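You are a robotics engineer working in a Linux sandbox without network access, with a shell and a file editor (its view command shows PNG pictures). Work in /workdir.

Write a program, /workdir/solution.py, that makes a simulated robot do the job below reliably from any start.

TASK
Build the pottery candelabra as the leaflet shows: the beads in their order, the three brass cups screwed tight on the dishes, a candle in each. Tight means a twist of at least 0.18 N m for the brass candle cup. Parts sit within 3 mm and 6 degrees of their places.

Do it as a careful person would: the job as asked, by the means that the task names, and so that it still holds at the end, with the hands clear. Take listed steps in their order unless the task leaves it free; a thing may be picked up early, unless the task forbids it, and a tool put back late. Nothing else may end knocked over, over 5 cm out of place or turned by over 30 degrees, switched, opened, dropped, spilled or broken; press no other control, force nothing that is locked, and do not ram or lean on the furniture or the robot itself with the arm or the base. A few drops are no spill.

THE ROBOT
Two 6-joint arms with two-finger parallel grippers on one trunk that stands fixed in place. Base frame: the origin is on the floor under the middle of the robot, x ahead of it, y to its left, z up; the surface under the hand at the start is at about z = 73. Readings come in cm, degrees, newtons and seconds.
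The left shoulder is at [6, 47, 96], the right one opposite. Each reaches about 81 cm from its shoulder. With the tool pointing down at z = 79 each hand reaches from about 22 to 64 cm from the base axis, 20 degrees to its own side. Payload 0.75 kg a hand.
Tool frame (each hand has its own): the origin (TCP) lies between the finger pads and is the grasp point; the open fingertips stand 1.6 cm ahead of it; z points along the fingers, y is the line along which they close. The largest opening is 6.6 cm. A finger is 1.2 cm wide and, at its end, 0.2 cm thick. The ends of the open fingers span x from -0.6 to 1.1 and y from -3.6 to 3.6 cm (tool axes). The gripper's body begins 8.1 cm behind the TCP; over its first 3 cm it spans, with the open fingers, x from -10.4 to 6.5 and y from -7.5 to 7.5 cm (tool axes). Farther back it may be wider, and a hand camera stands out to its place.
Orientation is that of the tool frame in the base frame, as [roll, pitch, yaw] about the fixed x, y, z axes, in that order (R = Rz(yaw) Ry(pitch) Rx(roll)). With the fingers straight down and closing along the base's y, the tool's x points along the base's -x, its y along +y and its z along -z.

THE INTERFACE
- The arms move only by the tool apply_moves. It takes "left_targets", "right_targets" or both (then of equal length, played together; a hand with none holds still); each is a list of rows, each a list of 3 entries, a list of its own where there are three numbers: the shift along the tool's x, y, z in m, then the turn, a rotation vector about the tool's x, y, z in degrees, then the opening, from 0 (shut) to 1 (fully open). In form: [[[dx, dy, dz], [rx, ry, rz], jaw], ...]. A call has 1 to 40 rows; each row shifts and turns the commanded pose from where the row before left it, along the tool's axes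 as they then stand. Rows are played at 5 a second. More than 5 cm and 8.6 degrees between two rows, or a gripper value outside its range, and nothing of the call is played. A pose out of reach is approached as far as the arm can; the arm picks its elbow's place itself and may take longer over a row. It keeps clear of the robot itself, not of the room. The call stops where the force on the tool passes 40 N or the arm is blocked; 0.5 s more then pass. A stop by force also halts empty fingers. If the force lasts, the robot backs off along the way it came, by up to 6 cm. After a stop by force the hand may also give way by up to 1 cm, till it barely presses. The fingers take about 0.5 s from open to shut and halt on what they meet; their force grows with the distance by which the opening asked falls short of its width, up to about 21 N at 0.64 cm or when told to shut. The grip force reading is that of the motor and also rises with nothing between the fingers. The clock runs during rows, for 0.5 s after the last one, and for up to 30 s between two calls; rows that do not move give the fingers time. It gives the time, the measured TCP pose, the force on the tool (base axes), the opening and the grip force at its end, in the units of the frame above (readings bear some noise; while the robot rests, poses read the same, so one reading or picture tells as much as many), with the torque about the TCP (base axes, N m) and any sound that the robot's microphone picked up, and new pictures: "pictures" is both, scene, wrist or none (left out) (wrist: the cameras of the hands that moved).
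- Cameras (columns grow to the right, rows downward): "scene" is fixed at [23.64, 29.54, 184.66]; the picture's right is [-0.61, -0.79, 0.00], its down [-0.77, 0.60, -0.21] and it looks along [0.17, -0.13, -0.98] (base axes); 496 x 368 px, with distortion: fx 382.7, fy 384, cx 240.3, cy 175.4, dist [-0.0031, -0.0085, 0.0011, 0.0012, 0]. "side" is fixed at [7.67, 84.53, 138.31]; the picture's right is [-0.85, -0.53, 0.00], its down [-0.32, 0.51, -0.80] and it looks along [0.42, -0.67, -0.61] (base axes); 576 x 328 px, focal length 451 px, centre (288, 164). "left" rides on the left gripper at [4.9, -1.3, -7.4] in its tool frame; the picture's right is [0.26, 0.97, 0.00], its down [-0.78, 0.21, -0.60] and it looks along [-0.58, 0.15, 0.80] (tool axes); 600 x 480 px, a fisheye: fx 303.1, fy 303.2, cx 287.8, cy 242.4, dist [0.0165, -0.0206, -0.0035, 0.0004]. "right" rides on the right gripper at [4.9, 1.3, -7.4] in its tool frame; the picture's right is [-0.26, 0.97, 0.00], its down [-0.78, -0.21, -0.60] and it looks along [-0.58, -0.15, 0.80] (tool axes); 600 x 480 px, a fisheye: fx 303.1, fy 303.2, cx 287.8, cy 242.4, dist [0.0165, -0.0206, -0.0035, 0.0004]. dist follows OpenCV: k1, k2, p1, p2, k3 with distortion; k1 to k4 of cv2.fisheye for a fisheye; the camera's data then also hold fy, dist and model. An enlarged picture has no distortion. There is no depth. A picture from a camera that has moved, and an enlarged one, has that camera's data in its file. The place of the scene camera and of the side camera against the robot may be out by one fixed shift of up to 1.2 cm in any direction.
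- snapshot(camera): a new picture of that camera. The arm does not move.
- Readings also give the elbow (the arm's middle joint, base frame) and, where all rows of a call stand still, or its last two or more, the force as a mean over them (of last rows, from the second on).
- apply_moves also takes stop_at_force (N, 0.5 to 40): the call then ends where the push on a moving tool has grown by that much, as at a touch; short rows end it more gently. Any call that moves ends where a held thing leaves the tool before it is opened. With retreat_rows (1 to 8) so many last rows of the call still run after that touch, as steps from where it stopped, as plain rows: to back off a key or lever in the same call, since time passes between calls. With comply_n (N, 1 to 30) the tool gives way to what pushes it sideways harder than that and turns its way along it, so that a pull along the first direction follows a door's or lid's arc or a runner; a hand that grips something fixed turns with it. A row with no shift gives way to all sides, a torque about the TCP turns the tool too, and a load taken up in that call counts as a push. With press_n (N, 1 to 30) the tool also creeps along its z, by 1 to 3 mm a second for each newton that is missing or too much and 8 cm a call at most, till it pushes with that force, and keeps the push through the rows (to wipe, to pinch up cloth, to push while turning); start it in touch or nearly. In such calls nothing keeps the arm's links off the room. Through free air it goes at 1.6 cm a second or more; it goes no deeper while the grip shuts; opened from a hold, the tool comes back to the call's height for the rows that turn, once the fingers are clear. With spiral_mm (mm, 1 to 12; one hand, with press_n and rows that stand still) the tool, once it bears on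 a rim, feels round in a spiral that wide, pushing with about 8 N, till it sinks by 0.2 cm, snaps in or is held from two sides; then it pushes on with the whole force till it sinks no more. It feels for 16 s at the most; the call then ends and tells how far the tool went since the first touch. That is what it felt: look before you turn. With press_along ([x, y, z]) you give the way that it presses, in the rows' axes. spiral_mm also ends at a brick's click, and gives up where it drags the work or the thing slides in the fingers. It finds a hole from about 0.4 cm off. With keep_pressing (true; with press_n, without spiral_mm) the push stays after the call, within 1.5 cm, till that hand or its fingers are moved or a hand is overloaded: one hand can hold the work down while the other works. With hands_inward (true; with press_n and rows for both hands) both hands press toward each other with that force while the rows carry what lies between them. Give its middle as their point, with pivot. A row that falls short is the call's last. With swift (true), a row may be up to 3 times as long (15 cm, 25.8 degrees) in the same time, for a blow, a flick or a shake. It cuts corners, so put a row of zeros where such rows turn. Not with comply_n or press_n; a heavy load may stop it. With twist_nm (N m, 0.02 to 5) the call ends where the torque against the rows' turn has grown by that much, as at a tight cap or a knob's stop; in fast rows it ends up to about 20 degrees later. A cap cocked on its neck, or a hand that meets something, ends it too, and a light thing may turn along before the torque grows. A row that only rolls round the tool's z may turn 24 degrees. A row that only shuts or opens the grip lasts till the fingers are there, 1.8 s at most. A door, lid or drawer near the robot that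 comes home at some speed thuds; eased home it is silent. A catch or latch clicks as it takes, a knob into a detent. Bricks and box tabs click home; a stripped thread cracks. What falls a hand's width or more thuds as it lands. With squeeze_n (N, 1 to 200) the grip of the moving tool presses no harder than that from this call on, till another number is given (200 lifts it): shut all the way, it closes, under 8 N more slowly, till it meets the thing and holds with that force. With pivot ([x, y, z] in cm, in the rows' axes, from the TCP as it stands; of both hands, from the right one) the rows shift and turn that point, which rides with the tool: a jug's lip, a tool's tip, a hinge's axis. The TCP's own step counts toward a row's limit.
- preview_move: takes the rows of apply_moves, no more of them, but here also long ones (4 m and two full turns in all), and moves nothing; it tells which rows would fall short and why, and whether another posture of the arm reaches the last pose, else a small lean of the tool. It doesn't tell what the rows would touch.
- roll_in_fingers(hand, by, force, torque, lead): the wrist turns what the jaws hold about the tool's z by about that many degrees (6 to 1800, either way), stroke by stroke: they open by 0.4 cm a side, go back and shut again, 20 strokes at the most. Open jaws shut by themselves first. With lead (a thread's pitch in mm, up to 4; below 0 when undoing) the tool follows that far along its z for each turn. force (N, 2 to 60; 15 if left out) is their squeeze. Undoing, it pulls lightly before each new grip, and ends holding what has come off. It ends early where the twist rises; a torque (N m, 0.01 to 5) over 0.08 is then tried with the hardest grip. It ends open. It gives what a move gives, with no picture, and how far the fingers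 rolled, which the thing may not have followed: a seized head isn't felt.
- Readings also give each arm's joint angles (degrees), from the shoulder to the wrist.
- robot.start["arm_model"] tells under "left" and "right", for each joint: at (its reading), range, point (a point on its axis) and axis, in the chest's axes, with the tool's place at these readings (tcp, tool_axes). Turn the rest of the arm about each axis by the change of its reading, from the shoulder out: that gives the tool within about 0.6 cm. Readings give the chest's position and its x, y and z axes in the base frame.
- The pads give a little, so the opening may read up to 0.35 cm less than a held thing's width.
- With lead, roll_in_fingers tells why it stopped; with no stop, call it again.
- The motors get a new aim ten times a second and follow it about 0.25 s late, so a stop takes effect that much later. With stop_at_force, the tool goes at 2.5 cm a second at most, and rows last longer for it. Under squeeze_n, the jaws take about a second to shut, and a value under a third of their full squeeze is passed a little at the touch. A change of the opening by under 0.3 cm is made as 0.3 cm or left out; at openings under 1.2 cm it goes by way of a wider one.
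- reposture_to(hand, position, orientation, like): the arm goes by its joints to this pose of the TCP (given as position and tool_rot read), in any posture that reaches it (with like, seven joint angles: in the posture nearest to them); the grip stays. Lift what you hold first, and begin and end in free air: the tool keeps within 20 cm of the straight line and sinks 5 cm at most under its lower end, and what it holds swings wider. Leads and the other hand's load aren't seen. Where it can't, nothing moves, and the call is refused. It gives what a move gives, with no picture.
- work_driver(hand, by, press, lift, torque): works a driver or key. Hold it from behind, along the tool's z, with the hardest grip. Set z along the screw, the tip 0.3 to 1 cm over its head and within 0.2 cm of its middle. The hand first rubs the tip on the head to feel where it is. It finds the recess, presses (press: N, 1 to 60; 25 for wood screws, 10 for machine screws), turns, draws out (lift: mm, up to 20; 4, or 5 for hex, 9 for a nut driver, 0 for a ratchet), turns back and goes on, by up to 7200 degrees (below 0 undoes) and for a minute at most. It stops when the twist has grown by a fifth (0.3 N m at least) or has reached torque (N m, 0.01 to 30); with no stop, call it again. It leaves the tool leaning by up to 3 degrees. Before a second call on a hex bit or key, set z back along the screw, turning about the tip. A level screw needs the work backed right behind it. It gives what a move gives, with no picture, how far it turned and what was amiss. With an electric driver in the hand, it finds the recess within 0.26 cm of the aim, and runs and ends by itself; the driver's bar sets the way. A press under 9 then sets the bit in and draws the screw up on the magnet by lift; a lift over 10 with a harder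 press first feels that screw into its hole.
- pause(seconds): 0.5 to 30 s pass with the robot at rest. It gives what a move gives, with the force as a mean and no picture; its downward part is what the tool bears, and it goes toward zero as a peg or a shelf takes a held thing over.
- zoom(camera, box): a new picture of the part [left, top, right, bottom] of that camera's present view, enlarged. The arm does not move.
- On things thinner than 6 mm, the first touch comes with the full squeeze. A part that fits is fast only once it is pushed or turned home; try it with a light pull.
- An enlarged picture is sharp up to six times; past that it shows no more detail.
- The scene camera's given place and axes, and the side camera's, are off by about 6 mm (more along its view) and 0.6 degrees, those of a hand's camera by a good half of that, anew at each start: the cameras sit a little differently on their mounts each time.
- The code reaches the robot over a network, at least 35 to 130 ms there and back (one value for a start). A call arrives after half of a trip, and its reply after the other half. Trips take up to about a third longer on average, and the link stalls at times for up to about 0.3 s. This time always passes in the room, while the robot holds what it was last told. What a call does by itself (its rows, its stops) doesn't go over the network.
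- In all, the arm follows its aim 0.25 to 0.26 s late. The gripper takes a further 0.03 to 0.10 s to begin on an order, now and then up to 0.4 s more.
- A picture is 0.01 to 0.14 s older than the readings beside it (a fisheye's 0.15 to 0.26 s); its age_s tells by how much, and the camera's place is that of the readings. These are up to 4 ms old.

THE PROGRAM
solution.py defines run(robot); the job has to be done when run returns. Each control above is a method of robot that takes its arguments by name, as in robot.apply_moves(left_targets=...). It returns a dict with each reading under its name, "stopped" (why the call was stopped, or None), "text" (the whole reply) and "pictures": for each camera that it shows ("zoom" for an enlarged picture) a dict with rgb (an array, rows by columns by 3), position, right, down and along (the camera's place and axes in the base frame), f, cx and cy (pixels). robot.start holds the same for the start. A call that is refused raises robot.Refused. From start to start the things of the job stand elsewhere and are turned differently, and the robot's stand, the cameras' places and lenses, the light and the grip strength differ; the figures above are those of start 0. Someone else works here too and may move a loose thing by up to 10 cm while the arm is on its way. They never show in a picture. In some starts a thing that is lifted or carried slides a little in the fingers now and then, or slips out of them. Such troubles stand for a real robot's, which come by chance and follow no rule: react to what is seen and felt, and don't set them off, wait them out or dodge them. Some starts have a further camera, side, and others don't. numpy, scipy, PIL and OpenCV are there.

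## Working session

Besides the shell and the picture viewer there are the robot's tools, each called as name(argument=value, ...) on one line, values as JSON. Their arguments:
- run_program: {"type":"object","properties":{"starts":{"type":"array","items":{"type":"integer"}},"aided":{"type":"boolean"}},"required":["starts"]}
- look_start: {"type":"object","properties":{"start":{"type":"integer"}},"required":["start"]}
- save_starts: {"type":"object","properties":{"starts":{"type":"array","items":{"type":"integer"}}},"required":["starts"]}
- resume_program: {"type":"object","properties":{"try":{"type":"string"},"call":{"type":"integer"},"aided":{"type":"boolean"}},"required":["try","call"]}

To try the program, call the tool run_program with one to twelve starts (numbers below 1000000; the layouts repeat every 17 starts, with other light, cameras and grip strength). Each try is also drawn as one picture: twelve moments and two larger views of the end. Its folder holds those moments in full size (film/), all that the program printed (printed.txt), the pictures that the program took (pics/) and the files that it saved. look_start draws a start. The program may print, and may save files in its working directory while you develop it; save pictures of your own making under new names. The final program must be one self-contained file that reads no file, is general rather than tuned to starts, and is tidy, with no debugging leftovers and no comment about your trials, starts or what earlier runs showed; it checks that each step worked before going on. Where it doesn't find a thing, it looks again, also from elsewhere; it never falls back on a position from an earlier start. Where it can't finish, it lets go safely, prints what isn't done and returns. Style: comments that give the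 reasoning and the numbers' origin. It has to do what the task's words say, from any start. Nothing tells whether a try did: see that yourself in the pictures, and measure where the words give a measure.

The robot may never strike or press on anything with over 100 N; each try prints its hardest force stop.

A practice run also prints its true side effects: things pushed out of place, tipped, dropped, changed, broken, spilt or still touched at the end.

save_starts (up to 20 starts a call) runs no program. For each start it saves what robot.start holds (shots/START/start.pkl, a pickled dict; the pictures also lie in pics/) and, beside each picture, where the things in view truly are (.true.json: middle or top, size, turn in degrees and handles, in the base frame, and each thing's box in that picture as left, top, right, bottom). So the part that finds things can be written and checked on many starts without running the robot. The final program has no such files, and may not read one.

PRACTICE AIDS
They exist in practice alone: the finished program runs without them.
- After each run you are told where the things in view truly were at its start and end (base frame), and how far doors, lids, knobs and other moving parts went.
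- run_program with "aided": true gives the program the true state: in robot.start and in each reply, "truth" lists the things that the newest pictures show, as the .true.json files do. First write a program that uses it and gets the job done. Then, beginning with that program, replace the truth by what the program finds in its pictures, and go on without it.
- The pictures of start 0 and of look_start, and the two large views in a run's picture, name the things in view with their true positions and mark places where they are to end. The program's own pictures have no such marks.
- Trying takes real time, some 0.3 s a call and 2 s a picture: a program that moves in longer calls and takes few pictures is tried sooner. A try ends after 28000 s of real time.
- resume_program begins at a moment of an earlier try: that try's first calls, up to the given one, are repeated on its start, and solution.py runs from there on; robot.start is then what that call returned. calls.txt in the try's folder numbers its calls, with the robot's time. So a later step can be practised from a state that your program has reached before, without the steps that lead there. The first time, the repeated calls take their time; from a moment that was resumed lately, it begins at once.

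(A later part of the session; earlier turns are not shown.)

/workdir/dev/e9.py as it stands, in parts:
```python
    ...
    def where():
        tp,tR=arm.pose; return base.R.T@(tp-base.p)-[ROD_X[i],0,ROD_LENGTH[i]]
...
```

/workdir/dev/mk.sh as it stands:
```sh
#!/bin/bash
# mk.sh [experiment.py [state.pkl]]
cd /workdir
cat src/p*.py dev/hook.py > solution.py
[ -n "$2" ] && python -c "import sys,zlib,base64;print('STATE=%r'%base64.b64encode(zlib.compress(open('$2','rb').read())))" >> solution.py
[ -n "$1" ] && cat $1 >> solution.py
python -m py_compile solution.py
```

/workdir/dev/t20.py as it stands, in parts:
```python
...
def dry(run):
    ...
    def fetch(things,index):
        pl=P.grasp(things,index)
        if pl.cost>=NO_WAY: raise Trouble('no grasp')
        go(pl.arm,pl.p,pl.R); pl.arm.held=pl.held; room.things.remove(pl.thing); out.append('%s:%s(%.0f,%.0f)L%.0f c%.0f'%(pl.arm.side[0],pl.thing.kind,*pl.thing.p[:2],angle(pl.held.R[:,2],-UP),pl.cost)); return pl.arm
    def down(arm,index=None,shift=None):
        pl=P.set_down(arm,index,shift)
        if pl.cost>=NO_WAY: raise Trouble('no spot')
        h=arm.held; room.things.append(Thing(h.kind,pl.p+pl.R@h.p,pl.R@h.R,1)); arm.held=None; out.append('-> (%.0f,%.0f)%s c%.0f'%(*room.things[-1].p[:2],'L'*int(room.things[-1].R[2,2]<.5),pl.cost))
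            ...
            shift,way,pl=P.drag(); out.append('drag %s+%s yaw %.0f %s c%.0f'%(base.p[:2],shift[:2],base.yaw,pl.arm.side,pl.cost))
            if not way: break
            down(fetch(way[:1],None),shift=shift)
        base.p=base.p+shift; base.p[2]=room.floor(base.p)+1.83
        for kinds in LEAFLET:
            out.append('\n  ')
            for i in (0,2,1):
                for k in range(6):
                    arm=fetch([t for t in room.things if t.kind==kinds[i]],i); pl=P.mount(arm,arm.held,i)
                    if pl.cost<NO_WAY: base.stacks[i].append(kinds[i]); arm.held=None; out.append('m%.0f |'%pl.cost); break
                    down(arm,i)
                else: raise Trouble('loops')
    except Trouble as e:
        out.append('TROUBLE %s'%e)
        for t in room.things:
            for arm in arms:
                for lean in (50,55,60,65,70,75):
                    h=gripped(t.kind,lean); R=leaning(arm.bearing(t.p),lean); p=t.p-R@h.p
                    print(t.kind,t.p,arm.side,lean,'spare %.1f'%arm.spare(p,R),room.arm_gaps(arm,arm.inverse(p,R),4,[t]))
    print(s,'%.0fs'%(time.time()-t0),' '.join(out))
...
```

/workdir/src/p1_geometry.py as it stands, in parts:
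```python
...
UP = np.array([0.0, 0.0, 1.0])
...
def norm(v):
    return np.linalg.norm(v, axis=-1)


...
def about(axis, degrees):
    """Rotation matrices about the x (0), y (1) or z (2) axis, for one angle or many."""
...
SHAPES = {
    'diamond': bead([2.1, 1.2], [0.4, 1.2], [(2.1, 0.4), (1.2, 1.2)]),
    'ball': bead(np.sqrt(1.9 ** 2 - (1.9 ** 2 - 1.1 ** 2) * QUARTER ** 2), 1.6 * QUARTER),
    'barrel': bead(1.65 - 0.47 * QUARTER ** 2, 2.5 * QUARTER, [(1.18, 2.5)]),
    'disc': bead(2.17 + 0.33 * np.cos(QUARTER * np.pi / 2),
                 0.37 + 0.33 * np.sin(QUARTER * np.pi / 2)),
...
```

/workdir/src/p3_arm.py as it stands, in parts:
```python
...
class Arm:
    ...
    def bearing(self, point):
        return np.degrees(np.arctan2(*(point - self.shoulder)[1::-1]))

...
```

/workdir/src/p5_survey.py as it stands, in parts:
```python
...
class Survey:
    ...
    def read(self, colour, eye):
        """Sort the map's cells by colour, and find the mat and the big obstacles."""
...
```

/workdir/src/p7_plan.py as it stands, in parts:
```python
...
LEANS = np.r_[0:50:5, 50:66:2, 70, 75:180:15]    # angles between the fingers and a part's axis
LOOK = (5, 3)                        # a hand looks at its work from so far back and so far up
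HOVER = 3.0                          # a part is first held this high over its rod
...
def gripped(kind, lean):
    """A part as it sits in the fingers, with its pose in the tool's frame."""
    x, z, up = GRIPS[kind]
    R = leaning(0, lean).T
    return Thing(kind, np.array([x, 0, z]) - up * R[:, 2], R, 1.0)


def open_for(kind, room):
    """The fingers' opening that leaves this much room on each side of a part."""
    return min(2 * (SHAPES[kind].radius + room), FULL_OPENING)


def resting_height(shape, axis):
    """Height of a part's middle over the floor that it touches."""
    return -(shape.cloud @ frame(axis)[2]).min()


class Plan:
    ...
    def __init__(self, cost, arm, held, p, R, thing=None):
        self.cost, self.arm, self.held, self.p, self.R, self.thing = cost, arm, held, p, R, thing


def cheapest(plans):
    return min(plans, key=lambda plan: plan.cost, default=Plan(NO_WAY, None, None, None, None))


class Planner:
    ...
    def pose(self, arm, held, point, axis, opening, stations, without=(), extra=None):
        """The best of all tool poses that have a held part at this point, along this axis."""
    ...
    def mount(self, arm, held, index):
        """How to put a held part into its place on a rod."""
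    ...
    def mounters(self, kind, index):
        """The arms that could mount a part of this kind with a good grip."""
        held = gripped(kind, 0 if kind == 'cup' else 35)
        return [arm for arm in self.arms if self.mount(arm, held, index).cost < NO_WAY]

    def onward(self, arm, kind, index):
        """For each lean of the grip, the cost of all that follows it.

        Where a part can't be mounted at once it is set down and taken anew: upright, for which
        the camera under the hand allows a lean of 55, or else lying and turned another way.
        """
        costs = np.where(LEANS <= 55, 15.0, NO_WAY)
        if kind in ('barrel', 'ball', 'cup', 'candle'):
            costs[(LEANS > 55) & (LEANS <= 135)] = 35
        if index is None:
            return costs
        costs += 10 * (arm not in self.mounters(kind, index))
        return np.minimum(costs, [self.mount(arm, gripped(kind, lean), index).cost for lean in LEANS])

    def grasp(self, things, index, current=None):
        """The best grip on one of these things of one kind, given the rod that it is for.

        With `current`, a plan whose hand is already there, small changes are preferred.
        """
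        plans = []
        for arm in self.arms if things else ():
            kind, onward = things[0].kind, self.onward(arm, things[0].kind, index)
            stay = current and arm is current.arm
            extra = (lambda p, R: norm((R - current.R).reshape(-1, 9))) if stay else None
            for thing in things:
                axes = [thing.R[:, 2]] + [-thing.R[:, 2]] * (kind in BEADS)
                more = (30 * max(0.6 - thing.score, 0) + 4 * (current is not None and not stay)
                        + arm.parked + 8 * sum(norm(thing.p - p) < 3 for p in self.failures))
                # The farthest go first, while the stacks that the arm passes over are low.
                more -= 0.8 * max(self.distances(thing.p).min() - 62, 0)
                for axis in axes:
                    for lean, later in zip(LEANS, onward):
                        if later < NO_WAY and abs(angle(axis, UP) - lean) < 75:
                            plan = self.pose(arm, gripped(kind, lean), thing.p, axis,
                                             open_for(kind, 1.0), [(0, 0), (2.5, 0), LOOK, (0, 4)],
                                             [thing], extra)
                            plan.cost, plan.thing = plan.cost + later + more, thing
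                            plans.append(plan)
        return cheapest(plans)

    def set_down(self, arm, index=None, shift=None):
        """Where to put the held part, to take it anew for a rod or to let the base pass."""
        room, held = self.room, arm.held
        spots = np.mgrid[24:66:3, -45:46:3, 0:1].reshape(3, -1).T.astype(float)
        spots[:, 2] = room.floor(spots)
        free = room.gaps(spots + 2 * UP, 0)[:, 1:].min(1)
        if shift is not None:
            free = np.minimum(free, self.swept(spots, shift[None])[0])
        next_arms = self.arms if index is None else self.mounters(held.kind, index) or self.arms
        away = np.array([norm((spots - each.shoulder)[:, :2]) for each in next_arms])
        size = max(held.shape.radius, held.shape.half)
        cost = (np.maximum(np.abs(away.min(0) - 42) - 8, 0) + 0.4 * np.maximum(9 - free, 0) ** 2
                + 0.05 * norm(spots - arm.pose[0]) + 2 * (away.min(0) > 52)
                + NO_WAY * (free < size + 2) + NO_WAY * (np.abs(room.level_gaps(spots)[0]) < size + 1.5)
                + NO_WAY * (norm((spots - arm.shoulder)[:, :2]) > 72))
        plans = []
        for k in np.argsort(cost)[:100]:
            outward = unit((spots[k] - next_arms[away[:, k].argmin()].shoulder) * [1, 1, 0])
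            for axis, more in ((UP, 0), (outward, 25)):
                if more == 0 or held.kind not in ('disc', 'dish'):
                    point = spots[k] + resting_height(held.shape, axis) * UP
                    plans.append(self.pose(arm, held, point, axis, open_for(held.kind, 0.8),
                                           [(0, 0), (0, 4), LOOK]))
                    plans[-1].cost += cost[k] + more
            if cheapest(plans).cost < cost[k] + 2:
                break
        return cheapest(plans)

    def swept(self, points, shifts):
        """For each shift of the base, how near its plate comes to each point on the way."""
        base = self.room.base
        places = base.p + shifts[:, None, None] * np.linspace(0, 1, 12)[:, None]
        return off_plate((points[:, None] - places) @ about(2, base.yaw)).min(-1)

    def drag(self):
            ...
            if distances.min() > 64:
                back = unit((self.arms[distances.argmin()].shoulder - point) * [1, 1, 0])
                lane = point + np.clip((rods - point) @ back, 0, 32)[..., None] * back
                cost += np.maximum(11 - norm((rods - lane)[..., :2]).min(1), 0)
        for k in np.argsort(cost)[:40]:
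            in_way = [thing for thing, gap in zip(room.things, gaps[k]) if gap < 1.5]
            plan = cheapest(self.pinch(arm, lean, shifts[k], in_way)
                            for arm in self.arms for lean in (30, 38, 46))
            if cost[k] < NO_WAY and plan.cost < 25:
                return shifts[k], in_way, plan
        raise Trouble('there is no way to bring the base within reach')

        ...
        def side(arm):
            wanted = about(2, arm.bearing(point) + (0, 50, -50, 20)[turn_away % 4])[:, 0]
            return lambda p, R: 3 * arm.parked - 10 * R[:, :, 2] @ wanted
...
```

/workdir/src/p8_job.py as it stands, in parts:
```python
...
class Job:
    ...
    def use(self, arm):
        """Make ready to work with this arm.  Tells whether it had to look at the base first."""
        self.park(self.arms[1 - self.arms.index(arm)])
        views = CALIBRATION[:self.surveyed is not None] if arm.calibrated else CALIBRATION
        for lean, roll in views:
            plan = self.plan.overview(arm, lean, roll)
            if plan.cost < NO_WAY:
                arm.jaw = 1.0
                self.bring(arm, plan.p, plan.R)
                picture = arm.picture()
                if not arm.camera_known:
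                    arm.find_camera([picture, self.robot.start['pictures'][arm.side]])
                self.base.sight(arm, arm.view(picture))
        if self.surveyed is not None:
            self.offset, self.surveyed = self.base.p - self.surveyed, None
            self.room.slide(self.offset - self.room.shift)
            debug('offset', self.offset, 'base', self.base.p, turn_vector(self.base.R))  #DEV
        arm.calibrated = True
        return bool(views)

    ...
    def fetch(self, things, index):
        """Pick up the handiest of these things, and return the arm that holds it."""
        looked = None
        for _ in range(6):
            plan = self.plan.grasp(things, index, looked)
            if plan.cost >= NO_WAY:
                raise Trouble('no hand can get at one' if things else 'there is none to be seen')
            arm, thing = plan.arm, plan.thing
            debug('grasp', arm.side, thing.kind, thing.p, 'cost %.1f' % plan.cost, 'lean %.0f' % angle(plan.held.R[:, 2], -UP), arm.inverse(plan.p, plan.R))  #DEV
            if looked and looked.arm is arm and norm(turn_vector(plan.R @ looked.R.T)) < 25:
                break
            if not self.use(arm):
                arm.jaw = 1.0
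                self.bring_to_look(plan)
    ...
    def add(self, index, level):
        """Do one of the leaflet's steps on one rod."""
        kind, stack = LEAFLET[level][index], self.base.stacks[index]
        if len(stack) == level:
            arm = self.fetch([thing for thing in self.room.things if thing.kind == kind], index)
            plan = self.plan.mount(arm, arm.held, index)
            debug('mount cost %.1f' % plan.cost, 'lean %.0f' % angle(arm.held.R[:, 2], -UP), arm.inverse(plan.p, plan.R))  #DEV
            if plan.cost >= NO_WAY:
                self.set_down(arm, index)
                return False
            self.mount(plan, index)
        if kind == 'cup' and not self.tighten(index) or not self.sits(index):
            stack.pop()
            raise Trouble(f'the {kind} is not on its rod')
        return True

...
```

```bash
cd /workdir && python - <<'E'
s=open('src/p7_plan.py').read()
s=s.replace('''        self.cost, self.arm, self.held, self.p, self.R, self.thing = cost, arm, held, p, R, thing
''','''        self.cost, self.arm, self.held, self.p, self.R, self.thing = cost, arm, held, p, R, thing
        self.tightness = cost        # the share of the cost that comes from this pose alone

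    @property
    def possible(self):
        return self.cost < NO_WAY / 2
''')
s=s.replace("if self.mount(arm, held, index).cost < NO_WAY]","if self.mount(arm, held, index).possible]")
s=s.replace("if later < NO_WAY and abs","if later < NO_WAY / 2 and abs")
s=s.replace('''        Where a part can't be mounted at once it is set down and taken anew: upright, for which
        the camera under the hand allows a lean of 55, or else lying and turned another way.
        """
        costs = np.where(LEANS <= 55, 15.0, NO_WAY)
        if kind in ('barrel', 'ball', 'cup', 'candle'):
            costs[(LEANS > 55) & (LEANS <= 135)] = 35
''','''        Where a part can't be mounted at once it is set down and taken anew: upright, for which
        the camera under the hand allows a lean of 55, or else lying and turned another way.
        """
        costs = np.full(len(LEANS), NO_WAY)
        for tilt, cost in SET_DOWN[kind]:
            costs[(np.abs(LEANS - tilt) <= 55) & (costs > cost)] = 15 + cost
''')
s=s.replace('''LOOK = (5, 3) ''','''# The tilts at which a part can be let go on the table, each with its cost: a squat part rocks
# upright from 20 degrees (a cup tips at 40), a long one may also be laid on its side.
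SET_DOWN = ({kind: ((0, 0), (20, 6)) for kind in SHAPES}
            | {'cup': ((0, 0), (20, 6), (90, 20))}
            | {kind: ((0, 0), (90, 20)) for kind in ('barrel', 'candle')})
LOOK = (5, 3) ''')
s=s.replace("costs[(np.abs(LEANS - tilt) <= 55) & (costs > cost)] = 15 + cost","costs = np.minimum(costs, np.where(np.abs(LEANS - tilt) <= 55, 15 + cost, NO_WAY))")
old=s[s.index("        plans = []\n        for k in np.argsort(cost)[:100]:"):s.index("    def swept(")]
new='''        plans = []
        for k in np.argsort(cost)[:100]:
            for tilt, more in SET_DOWN[held.kind]:
                for yaw in range(0, 360, 30) if tilt == 90 else (0,):
                    if cheapest(plans).cost > cost[k] + more + 2:
                        axis = (about(2, arm.bearing(spots[k]) + yaw) @ about(1, tilt))[:, 2]
                        point = spots[k] + resting_height(held.shape, axis) * UP
                        plan = self.pose(arm, held, point, axis, open_for(held.kind, 0.8),
                                         [(0, 0), (0, 4), LOOK])
                        if tilt == 90 and plan.possible:   # it must then lie right for a new grip
                            plan.cost += min(self.pose(each, gripped(held.kind, 60), point, axis, 5,
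                                                       [(0, 0), LOOK]).cost for each in next_arms)
                        plan.cost += cost[k] + more
                        plans = [cheapest(plans + [plan])]
        return cheapest(plans)

'''
s=s.replace(old,new)
s=s.replace('''    def set_down(self, arm, index''','''    def blocker(self, things, index):
        """The part that should be moved aside before one of these things is gripped, if any."""
        room, plan = self.room, self.grasp(things, index)
        if plan.possible and plan.tightness < 10:
            return None
        everything, costs = room.things, {None: min(plan.cost, NO_WAY / 2) - 8}
        for other in everything:
            if other not in things and any(norm(other.p - thing.p) < 16 for thing in things):
                room.things = [thing for thing in everything if thing is not other]
                costs[other] = self.grasp(things, index).cost
        room.things = everything
        return min(costs, key=costs.get)

    def set_down(self, arm, index''')
s=s.replace("if cost[k] < NO_WAY and plan.cost < 25","if cost[k] < NO_WAY / 2 and plan.cost < 25")
open('src/p7_plan.py','w').write(s)
s=open('src/p8_job.py').read()
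s=s.replace("if plan.cost < NO_WAY:","if plan.possible:").replace("if plan.cost >= NO_WAY:","if not plan.possible:")
s=s.replace("""            arm = self.fetch([thing for thing in self.room.things if thing.kind == kind], index)
""","""            things = [thing for thing in self.room.things if thing.kind == kind]
            blocker = self.plan.blocker(things, index)
            if blocker:
                self.set_down(self.fetch([blocker], None))
                return False
            arm = self.fetch(things, index)
""")
open('src/p8_job.py','w').write(s)
s=open('dev/t20.py').read()
s=s.replace("pl.cost>=NO_WAY","not pl.possible").replace("pl.cost<NO_WAY","pl.possible")
s=s.replace("""                    arm=fetch([t for""","""                    bl=P.blocker([t for t in room.things if t.kind==kinds[i]],i)
                    if bl: out.append('BLOCK'); down(fetch([bl],None)); continue
                    arm=fetch([t for""")
s=s.replace("        for t in room.things:\n","        for t in room.things[:0]:\n")
open('dev/t20.py','w').write(s)
E
python dev/t20.py 29 30 26 | cut -c1-300; bash dev/mk.sh
```

```text
26 13s drag [34.5  5.7]+[-5. -4.] yaw 81 right c1 
   r:diamond(42,-14)L20 c2 m2 | l:diamond(43,29)L20 c3 m2 | l:ball(53,18)L30 c1 m1 | 
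   l:ball(35,31)L10 c1 m1 | r:ball(40,-20)L25 c2 m1 | l:disc(58,5)L30 c-2 m0 | 
   l:disc(60,47)L25 c1 m0 | r:disc(38,-29)L25 c8 m0 | l:barrel(45,37)L20 c1 m0 | 
   l:dish(70,41)L30 c-1 m0 | r:dish(59,-40)L25 c2 m1 | r:dish(50,-29)L20 c1 m0 | 
   r:cup(47,-40)L0 c6 m6 | l:cup(67,33)L20 c15 -> (51,30) c1 l:cup(51,30)L0 c6 m6 | r:cup(35,-42)L0 c7 m6 | 
   l:candle(63,16)L30 c-2 m0 | l:candle(59,19)L30 c0 m0 | l:candle(53,42)L25 c0 m0 |
29 12s drag [41.   4.2]+[-7. -6.] yaw 138 right c0 
   r:diamond(49,-15)L25 c2 m1 | l:diamond(55,23)L25 c3 m2 | l:ball(68,19)L35 c-2 m1 | 
   l:ball(38,41)L30 c2 m1 | r:ball(35,-29)L15 c2 m1 | r:disc(61,-3)L40 c-4 m1 | 
   r:disc(51,-34)L20 c1 m0 | l:disc(60,32)L25 c2 m0 | l:barrel(41,31)L15 c1 m1 | 
   l:dish(59,43)L30 c1 m0 | r:dish(36,-15)L20 c3 m1 | r:dish(59,-36)L20 c2 m0 | 
   r:cup(55,-14)L5 c15 -> (48,-21) c1 r:cup(48,-21)L0 c6 m6 | l:cup(74,29)L45 c10 -> (54,33) c2 l:cup(54,33)L0 c6 m6 | r:cup(66,-39)L70 c23 -> (51,-30) c9 r:cup(51,-30)L0 c6 m6 | 
   r:candle(67,-3)L54 c-8 m1 | l:candle(75,34)L40 c-5 m1 | l:candle(63,18)L30 c-2 m0 |
30 13s drag [46.3  3.6]+[-12.  -6.] yaw 144 right c0 
   r:diamond(50,-21)L25 c2 m1 | l:diamond(46,24)L20 c3 m2 | l:ball(69,18)L40 c-4 m1 | 
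   l:ball(30,26)L30 c2 m1 | r:ball(32,-24)L15 c2 m1 | r:disc(49,-37)L20 c1 m0 | 
   l:disc(59,26)L30 c2 m0 | BLOCK r:candle(60,-13)L20 c15 -> (33,-18) c1 r:disc(67,-13)L40 c-4 m1 | l:barrel(43,32)L20 c1 m0 | 
   l:dish(53,37)L30 c2 m0 | r:dish(53,-28)L25 c2 m1 | r:dish(53,-46)L20 c1 m0 | 
   r:cup(42,-26)L0 c6 m6 | r:cup(59,-35)L0 c6 m6 | l:cup(63,43)L5 c26 -> (24,-9) c5 r:cup(24,-9)L0 c7 m6 | 
   l:candle(67,9)L45 c-7 m0 | l:candle(71,33)L30 c-3 m0 | l:candle(33,-18)L40 c1 m0 |
```

run_program(starts=[2,26], aided=true)

```text
start 2: the program ran to its end; ended at 1056 s after 528 calls; force stops 0; side effects: none; picture: runs/017_start2/film.png
truly, at the start (base frame, cm): candelabra base middle [48.0, 0.0, 80.3], turned -90.0 degrees; diamond bead middle [35.0, 4.8, 74.2], turned -111.0 degrees; ball bead middle [60.4, -45.9, 74.6], turned 93.0 degrees; disc bead middle [50.4, 36.8, 74.6], turned -139.0 degrees; drip dish middle [52.2, -31.0, 74.5], turned -7.0 degrees; beeswax candle middle [68.5, 9.2, 77.3], turned 20.0 degrees; ball bead middle [28.7, 29.8, 74.6], turned 81.0 degrees; disc bead middle [58.4, -3.2, 74.6], turned 95.0 degrees; barrel bead middle [33.2, 43.8, 75.5], turned -70.0 degrees; drip dish middle [62.0, -29.2, 74.5], turned -141.0 degrees; beeswax candle middle [55.2, -17.2, 77.3], turned 10.0 degrees; diamond bead middle [47.9, -21.6, 75.1], turned 85.0 degrees; ball bead middle [62.0, 8.3, 75.5], turned -133.0 degrees; disc bead middle [25.7, -35.8, 73.7], turned 57.0 degrees; drip dish middle [72.9, 27.3, 74.3], turned -53.0 degrees; beeswax candle middle [61.1, 28.1, 77.3], turned 131.0 degrees
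truly, at the end (base frame, cm): candelabra base middle [32.9, 0.8, 79.9], turned -110.0 degrees; diamond bead middle [29.6, -8.5, 76.3], turned -104.0 degrees; disc bead middle [36.3, 10.1, 82.1], turned -176.0 degrees; drip dish middle [29.4, -8.7, 82.8], turned 22.0 degrees; beeswax candle middle [36.0, 10.0, 87.9], turned -99.0 degrees; ball bead middle [36.4, 10.3, 79.8], turned -32.0 degrees; disc bead middle [32.9, 0.8, 79.4], turned -165.0 degrees; barrel bead middle [32.8, 0.8, 82.6], turned 134.0 degrees; drip dish middle [36.2, 10.1, 83.4], turned -108.0 degrees; beeswax candle middle [32.6, 0.6, 90.2], turned 39.0 degrees; diamond bead middle [36.4, 10.2, 77.0], turned 105.0 degrees; ball bead middle [33.1, 0.9, 77.1], turned -96.0 degrees; disc bead middle [29.4, -8.7, 81.4], turned -153.0 degrees; drip dish middle [32.7, 0.6, 85.7], turned -19.0 degrees; beeswax candle middle [29.2, -8.8, 87.2], turned 83.0 degrees; brass candle cup middle [32.7, 0.7, 87.0], turned -59.0 degrees
The candle on rod 2 seems to sit 0.4 cm high.
The candelabra is built.

start 26: the program ran to its end; ended at 810 s after 416 calls; force stops 0; side effects: none; picture: runs/017_start26/film.png
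truly, at the start (base frame, cm): candelabra base middle [34.5, 5.7, 79.9], turned -100.0 degrees; diamond bead middle [43.2, 28.1, 75.1], turned -88.0 degrees; ball bead middle [39.6, -20.2, 75.5], turned -87.0 degrees; disc bead middle [60.1, 45.6, 74.4], turned 112.0 degrees; drip dish middle [49.6, -28.6, 74.5], turned -1.0 degrees; beeswax candle middle [63.2, 15.0, 77.3], turned -134.0 degrees; ball bead middle [35.5, 30.5, 74.6], turned 39.0 degrees; disc bead middle [58.1, 4.5, 74.6], turned -94.0 degrees; barrel bead middle [46.0, 36.3, 76.4], turned 90.0 degrees; drip dish middle [58.5, -39.9, 73.6], turned 73.0 degrees; beeswax candle middle [58.7, 18.0, 77.3], turned 63.0 degrees; diamond bead middle [41.8, -13.8, 75.1], turned -33.0 degrees; ball bead middle [52.9, 17.7, 75.5], turned 67.0 degrees; disc bead middle [37.8, -28.5, 74.3], turned -112.0 degrees; drip dish middle [70.1, 40.0, 74.5], turned -168.0 degrees; beeswax candle middle [53.1, 41.0, 77.3], turned -136.0 degrees
truly, at the end (base frame, cm): candelabra base middle [29.8, 1.3, 79.4], turned -99.0 degrees; diamond bead middle [31.4, 11.1, 76.2], turned -114.0 degrees; ball bead middle [29.8, 1.2, 76.6], turned -151.0 degrees; disc bead middle [31.5, 11.1, 81.3], turned 139.0 degrees; drip dish middle [31.5, 11.2, 82.6], turned 53.0 degrees; beeswax candle middle [63.2, 15.0, 77.3], turned -134.0 degrees; ball bead middle [28.1, -8.5, 79.0], turned -10.0 degrees; disc bead middle [29.8, 1.3, 78.9], turned -37.0 degrees; barrel bead middle [29.7, 1.3, 82.1], turned 43.0 degrees; drip dish middle [28.2, -8.6, 82.6], turned 125.0 degrees; beeswax candle middle [58.7, 18.0, 77.3], turned 63.0 degrees; diamond bead middle [28.1, -8.6, 76.2], turned -18.0 degrees; ball bead middle [31.5, 11.1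, 79.0], turned 44.0 degrees; disc bead middle [28.1, -8.6, 81.3], turned -55.0 degrees; drip dish middle [28.9, 20.7, 73.7], turned -156.0 degrees; beeswax candle middle [53.1, 41.0, 77.3], turned -136.0 degrees
Not finished: could not put a dish on rod 2: the dish is not where it was seen.  The steps after that are not done either.
```

View /workdir/runs/017_start2/film.png

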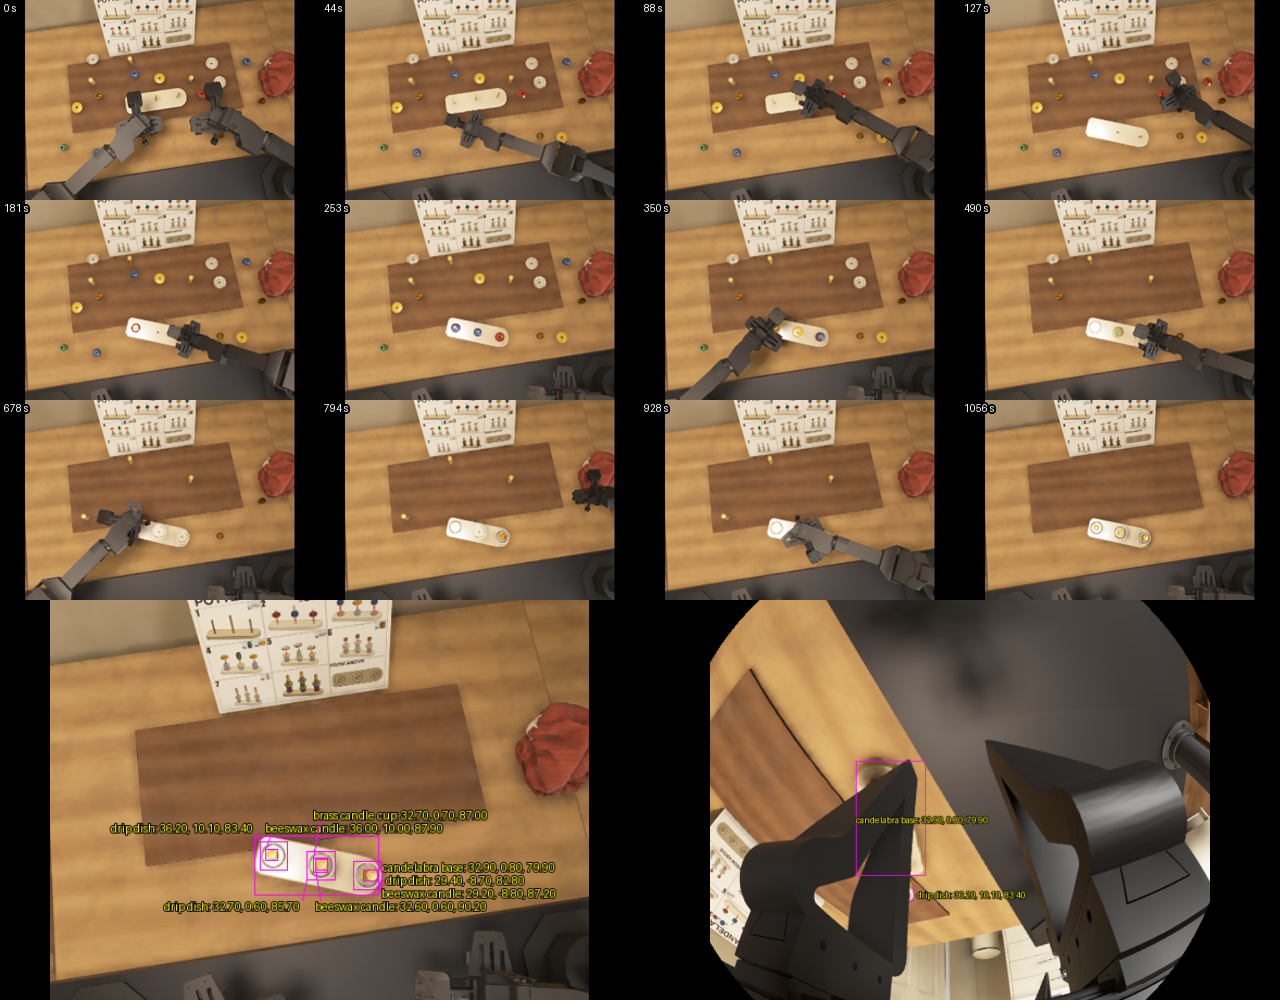

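```bash
cd /workdir; grep -v "  follow" runs/017_start2/debug.txt | cut -c1-190 | head -150
```

```text
[0 0s] ===== bring the base within reach
[11 3s] base in map 0.85 90
[11 3s] survey [49.36 -0.08 75.73] ['dish 54 -31 0.87', 'diamond 49 -22 0.86', 'dish 64 -30 0.86', 'ball 64 8 0.85', 'disc 27 -36 0.83', 'disc 52 37 0.83', 'cup 42 -49 0.81', 'diamond 36 5 0
[12 16s] camera right [-0.09 -0.02  0.36] [ 0.16  0.01 -0.22] [np.float64(0.96), np.float64(0.98)]
[12 16s] ends 0.79 0.88
[12 16s] sight right score 0.88 len 109 doubt 3.74 [-1.42 -0.31 -0.17 -0.31  0.55  1.38]
[13 21s] sight right score 0.84 len 117 doubt 0.25 [-0.17 -0.16 -0.02 -0.27  0.27  0.01]
[14 24s] sight right score 0.90 len 131 doubt 0.51 [ 0.21 -0.11 -0.03 -0.18 -0.28 -0.36]
[15 28s] sight right score 0.91 len 110 doubt 0.21 [-0.08  0.21  0.12  0.35  0.11  0.04]
[16 31s] sight right score 0.87 len 117 doubt 0.21 [ 0.03  0.09 -0.    0.09 -0.08  0.06]
[16 31s] offset [-0.31 -0.47  0.05] base [49.05 -0.55 75.78] [  0.36  -0.85 -89.8 ]
[16 31s] drag [-19.  -1.   0.] ['diamond'] left cost 0.6
[16 31s] grasp right diamond [36.11  4.54 74.27] cost 15.2 lean 10 [59.69 58.58 54.23 -0.   57.19 -0.  ]
[17 34s] locate diamond 0.83 len 47 [36.07  4.45 74.11] [-0.05 -0.1  -0.16] axis [-0.02  0.01  1.  ] [0.83 0.79 0.79 0.79 0.78 0.53]
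[17 34s] grasp right diamond [36.07  4.45 74.11] cost 15.4 lean 10 [60.05 58.38 54.99 -1.26 56.52  0.88]
[18 38s] near 0.86 [-0.09  0.02  0.03]
[19 39s] settle 1 0.05
[20 40s] at grasp [ 0.06 -0.01  0.04]
[21 42s] gap 4.05 22.9
[22 44s] in hand diamond 0.85 [ 0.42 -0.01  0.91] [ 0.06 -0.01 -0.03] turn [ 0.31  0.01 -0.05] gap 4.05
[22 44s] set down right diamond [ 51.  -45.   74.2] [0. 0. 1.] cost 4.6
[23 50s] in hand diamond 0.85 [ 0.43 -0.01  0.9 ] [ 0.01 -0.01 -0.01] turn [-0.05  0.49  0.01] gap 4.05
[27 56s] drag [-19.  -1.   0.] [] left cost 0.6
[30 65s] camera left [ 0.54 -0.13 -0.37] [ 0.01 -0.03 -0.01] [np.float64(0.98), np.float64(0.81)]
[30 65s] sight left score 0.88 len 101 doubt 3.21 [-1.54  0.23  0.08 -0.93  2.06 -1.24]
[31 69s] sight left score 0.92 len 99 doubt 0.25 [-0.18 -0.1   0.08 -0.28  0.46 -0.11]
[32 72s] sight left score 0.87 len 115 doubt 0.28 [-0.17 -0.16  0.01 -0.15  0.13 -0.51]
[33 77s] sight left score 0.87 len 119 doubt 0.21 [ 0.06  0.22 -0.08  0.39 -0.12  0.14]
[34 80s] sight left score 0.84 len 124 doubt 0.21 [ 0.07  0.    0.04 -0.02 -0.05 -0.01]
[34 80s] drag [-17.   2.   0.] [] right cost 0.6
[37 88s] sight right score 0.84 len 85 doubt 0.20 [-0.05  0.07  0.06  0.07  0.03 -0.06]
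[40 92s] gap 0.78 23.1
[55 105s] base in map 0.74 69
[55 105s] survey [34.71  1.5  74.83] ['dish 53 -32 0.87', 'diamond 49 -22 0.86', 'dish 63 -30 0.86', 'diamond 52 -45 0.86', 'ball 64 8 0.84', 'disc 26 -37 0.83', 'disc 52 37 0.83', 'disc 60 
[56 118s] sight left score 0.88 len 109 doubt 1.02 [-0.7   0.29  0.26  1.12 -1.67  1.02]
[56 118s] offset [-0.98 -0.2   0.31] base [33.73  1.3  75.14] [   2.36   -0.06 -109.97]
[56 118s] ===== put a diamond on rod 1
[56 118s] grasp right diamond [ 48.35 -22.05  75.15] cost 3.2 lean 25 [ 32.59  34.17 106.62 -19.29  15.54  29.62]
[59 127s] locate diamond 0.84 len 48 [ 48.24 -21.72  74.88] [-0.11  0.34 -0.27] axis [0.   0.01 1.  ] [0.84 0.8  0.78 0.51 0.5  0.44]
[59 127s] grasp right diamond [ 48.24 -21.72  74.88] cost 2.6 lean 25 [ 33.06  34.74 106.06 -19.5   15.94  29.79]
[60 131s] near 0.86 [-0.02  0.01 -0.  ]
[60 131s] settle 0 0.11
[61 132s] at grasp [ 0.01 -0.1   0.1 ]
[62 134s] gap 4.05 23.1
[63 136s] in hand diamond 0.88 [ 0.37 -0.01  0.93] [ 0.06 -0.01 -0.08] turn [-0.87 -0.09  0.4 ] gap 4.05
[63 136s] mount cost 2.1 lean 25 [ 65.07  60.3   49.54 -15.38  46.76  31.61]
[64 140s] in hand diamond 0.84 [ 0.37 -0.01  0.93] [ 0.   -0.01  0.01] turn [ 0.26  0.25 -0.12] gap 4.05
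[64 140s] sight right score 0.90 len 47 doubt 0.31 [ 0.11  0.04  0.02 -0.04 -0.17 -0.02]
[65 141s] in hand diamond 0.84 [ 0.37 -0.01  0.94] [-0.   -0.01  0.  ] turn [-0.07  0.01  0.03] gap 4.05
[65 141s] sight right score 0.91 len 45 doubt 0.19 [-0.02  0.    0.02 -0.01  0.    0.  ]
[66 143s] settle 0 0.07
[66 143s] above [ 0.   -0.07  0.39]
[67 144s] entered [-0.   -0.12 -0.7 ]
[68 146s] down [ 0.05 -0.06 -8.22] -8.35
[71 152s] sight right score 0.89 len 54 doubt 0.34 [ 0.    0.02 -0.01 -0.05 -0.06  0.02]
[71 152s] top diamond 0.76 len 48 [ 0.04 -0.02 -0.02] tilt 0.2
[71 152s] checkpoint
[71 152s] ===== put a diamond on rod 3
[71 152s] grasp right diamond [ 50.95 -44.88  74.25] cost 2.1 lean 20 [  4.49  31.65 112.81 -14.32  16.41  24.85]
[72 158s] locate diamond 0.87 len 48 [ 50.98 -44.4   73.98] [ 0.03  0.48 -0.26] axis [0.01 0.   1.  ] [0.87 0.82 0.82 0.61 0.51 0.5 ]
[72 158s] grasp right diamond [ 50.98 -44.4   73.98] cost 2.5 lean 20 [  5.17  32.21 112.32 -14.61  16.76  25.12]
[73 162s] near 0.88 [-0.03  0.02  0.05]
[73 162s] settle 0 0.14
[74 163s] at grasp [-0.05 -0.06  0.01]
[75 164s] gap 4.05 23.1
[76 166s] in hand diamond 0.85 [ 0.25 -0.01  0.86] [ 0.   -0.01 -0.05] turn [-0.18 -0.45  0.07] gap 4.05
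[76 166s] mount cost 2.1 lean 20 [ 58.7   29.52 112.27  -4.92  16.73   4.92]
[77 171s] in hand diamond 0.88 [ 0.61 -0.02  1.96] [ 0.36 -0.02  1.1 ] turn [ 0.85 -0.48 -0.3 ] gap 4.03
[77 171s] sight right score 0.86 len 82 doubt 0.25 [ 0.04 -0.03 -0.04 -0.01  0.01 -0.13]
[78 173s] in hand diamond 0.87 [ 0.61 -0.02  1.96] [-0.   -0.02  0.01] turn [ 0.02  0.01 -0.01] gap 4.03
[78 173s] sight right score 0.86 len 83 doubt 0.22 [-0.02 -0.02 -0.02 -0.03  0.07 -0.02]
[80 175s] settle 1 0.04
[80 175s] above [-0.02 -0.03  0.32]
[81 176s] entered [-0.11 -0.08 -0.61]
[82 178s] down [-0.09  0.03 -8.09] -8.35
[85 184s] sight right score 0.82 len 130 doubt 0.35 [-0.01  0.01 -0.02  0.18  0.1  -0.02]
[85 184s] top diamond 0.83 len 48 [-0.    0.03  0.02] tilt 0.2
[85 184s] checkpoint
[85 184s] ===== put a ball on rod 2
[85 184s] grasp left ball [62.76  8.98 75.49] cost -2.7 lean 35 [33.8  61.5  52.64  0.   30.86 -0.  ]
[88 193s] locate ball 0.89 len 22 [62.33  8.28 75.06] [-0.43 -0.7  -0.42] axis [-0.   -0.01  1.  ] [0.89 0.75 0.73 0.72 0.71 0.71]
[88 193s] grasp left ball [62.33  8.28 75.06] cost -3.2 lean 35 [34.72 62.32 51.67 -1.46 31.43  1.  ]
[89 197s] near 0.81 [-0.07  0.02 -0.  ]
[89 197s] settle 0 0.13
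[90 198s] at grasp [-0.2   0.02 -0.01]
[91 199s] gap 3.63 23.2
[92 201s] in hand ball 0.73 [0.14 0.01 0.86] [ 0.05  0.01 -0.03] turn [ 0.18 -0.94 -0.14] gap 3.63
[92 201s] mount cost 1.5 lean 35 [ 71.61  46.04  83.16 -47.75  51.67 103.59]
[93 205s] in hand ball 0.74 [0.12 0.   0.96] [-0.03  0.    0.09] turn [ 0.95  0.62 -0.65] gap 3.63
[93 205s] sight left score 0.84 len 111 doubt 0.27 [-0.07 -0.03  0.01  0.28  0.02  0.07]
[94 207s] in hand ball 0.68 [0.2  0.03 0.87] [ 0.09  0.03 -0.08] turn [-0.92  1.04  0.7 ] gap 3.63
[94 207s] sight left score 0.84 len 111 doubt 0.20 [-0.04 -0.01  0.01  0.1   0.02  0.03]
[96 209s] settle 1 0.08
[96 209s] above [ 0.06 -0.04  0.3 ]
[97 211s] entered [ 0.03 -0.03 -0.52]
[98 214s] down [  0.04  -0.08 -10.64] -10.95
[101 219s] sight left score 0.77 len 136 doubt 0.35 [-0.11 -0.05  0.07 -0.08  0.05 -0.08]
[101 219s] top ball 0.74 len 22 [-0.04  0.06  0.01] tilt 1.3
[101 219s] checkpoint
[101 219s] ===== put a ball on rod 1
[101 219s] grasp left ball [28.64 30.16 74.53] cost 1.5 lean 25 [ 52.42  24.83 129.84 -34.47  42.23 145.04]
[102 224s] locate ball 0.85 len 22 [28.82 29.9  74.21] [ 0.18 -0.27 -0.32] axis [0.04 0.02 1.  ] [0.85 0.81 0.72 0.69 0.69 0.69]
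[102 224s] grasp left ball [28.82 29.9  74.21] cost 1.8 lean 25 [ 51.12  25.36 128.87 -31.86  41.51 140.97]
[103 228s] near 0.74 [-0.03 -0.04  0.08]
[103 228s] settle 0 0.13
[104 229s] at grasp [ 0.16 -0.07  0.04]
[105 230s] gap 3.63 23.0
[106 232s] in hand ball 0.77 [0.42 0.02 0.91] [-0.04  0.02 -0.03] turn [-0.37 -0.66  0.16] gap 3.63
[106 232s] mount cost 0.4 lean 25 [ 50.97  25.94 110.13  -9.27  19.6    8.95]
[107 238s] in hand ball 0.78 [ 0.44 -0.    0.9 ] [ 0.03 -0.   -0.01] turn [ 0.86  0.46 -0.39] gap 3.63
[107 238s] sight left score 0.74 len 168 doubt 0.23 [ 0.08 -0.08  0.02 -0.17  0.09  0.07]
[108 240s] in hand ball 0.77 [ 0.44 -0.    0.9 ] [-0. -0.  0.] turn [ 0.09 -0.   -0.04] gap 3.63
[108 240s] sight left score 0.75 len 145 doubt 0.21 [ 0.02 -0.07  0.01 -0.09  0.06  0.15]
[109 241s] settle 0 0.03
[109 241s] above [ 0.02 -0.03  0.37]
[110 242s] entered [ 0.08  0.05 -0.55]
[111 244s] down [-0.06  0.04 -5.7 ] -5.95
[114 249s] sight left score 0.77 len 94 doubt 0.35 [ 0.08 -0.01  0.06 -0.14  0.01  0.16]
[114 249s] top ball 0.77 len 22 [-0.02 -0.01 -0.07] tilt 1.1
[114 249s] checkpoint
[114 249s] ===== put a ball on rod 3
[114 249s] grasp right ball [ 60.6  -46.99  74.58] cost 1.6 lean 20 [ 0.02 43.23 87.17  0.   29.6  -0.  ]
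[117 258s] locate ball 0.83 len 22 [ 61.19 -45.72  73.88] [ 0.59  1.26 -0.7 ] axis [-0.01 -0.02  1.  ] [0.83 0.81 0.7  0.68 0.67 0.66]
[117 258s] grasp right ball [ 61.19 -45.72  73.88] cost 1.5 lean 20 [ 0.85 44.75 85.98  2.7  28.56 -2.4 ]
[118 262s] near 0.85 [-0.32 -0.05  0.47]
[119 262s] settle 1 0.10
[120 264s] at grasp [-0.06  0.05  0.02]
[121 265s] gap 3.67 23.3
[122 267s] in hand ball 0.81 [ 0.33 -0.04  0.81] [ 0.09 -0.04 -0.11] turn [ 1.18 -0.08 -0.47] gap 3.67
[122 267s] mount cost 0.8 lean 22 [ 57.32  24.83 114.07   6.86  17.4   -7.2 ]
[123 272s] in hand ball 0.78 [ 0.32 -0.    0.79] [-0.01 -0.   -0.02] turn [ 3.37 -1.89 -1.43] gap 3.63
[123 272s] sight right score 0.79 len 106 doubt 0.24 [ 0.09 -0.02 -0.02 -0.07 -0.16 -0.12]
[124 273s] in hand ball 0.84 [ 0.31 -0.01  0.8 ] [-0.01 -0.01  0.01] turn [ 0.56 -0.48 -0.26] gap 3.63
[124 273s] sight right score 0.80 len 120 doubt 0.21 [-0.03  0.02  0.01 -0.06 -0.05  0.08]
[125 274s] settle 0 0.06
[125 274s] above [-0.06  0.01  0.36]
[126 276s] entered [-0.2   0.19 -0.27]
[127 278s] in hand ball 0.80 [ 0.32 -0.    0.77] [ 0.01 -0.   -0.03] turn [0.06 0.58 0.05] gap 3.63
[127 278s] sight right score 0.79 len 111 doubt 0.35 [ 0.01 -0.   -0.01 -0.06 -0.04 -0.02]
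[128 280s] in hand ball 0.85 [ 0.31 -0.01  0.79] [-0.01 -0.01  0.01] turn [ 0.38  0.11 -0.13] gap 3.63
[128 280s] sight right score 0.80 len 111 doubt 0.21 [-0.02 -0.01 -0.02 -0.14  0.    0.14]
[129 281s] settle 0 0.09
[129 281s] above [-0.06  0.07  0.31]
[130 282s] entered [-0.04  0.12 -0.55]
[131 284s] down [-0.04  0.01 -5.51] -5.95
[134 289s] sight right score 0.79 len 158 doubt 0.35 [ 0.02 -0.    0.01  0.21  0.13 -0.09]
[134 289s] top ball 0.80 len 22 [-0.02  0.05 -0.13] tilt 0.4
[134 289s] checkpoint
[134 289s] ===== put a disc on rod 2
[134 289s] grasp right disc [59.36 -2.34 74.75] cost -4.5 lean 40 [39.92 62.45 54.06  0.   23.49 -0.  ]
```

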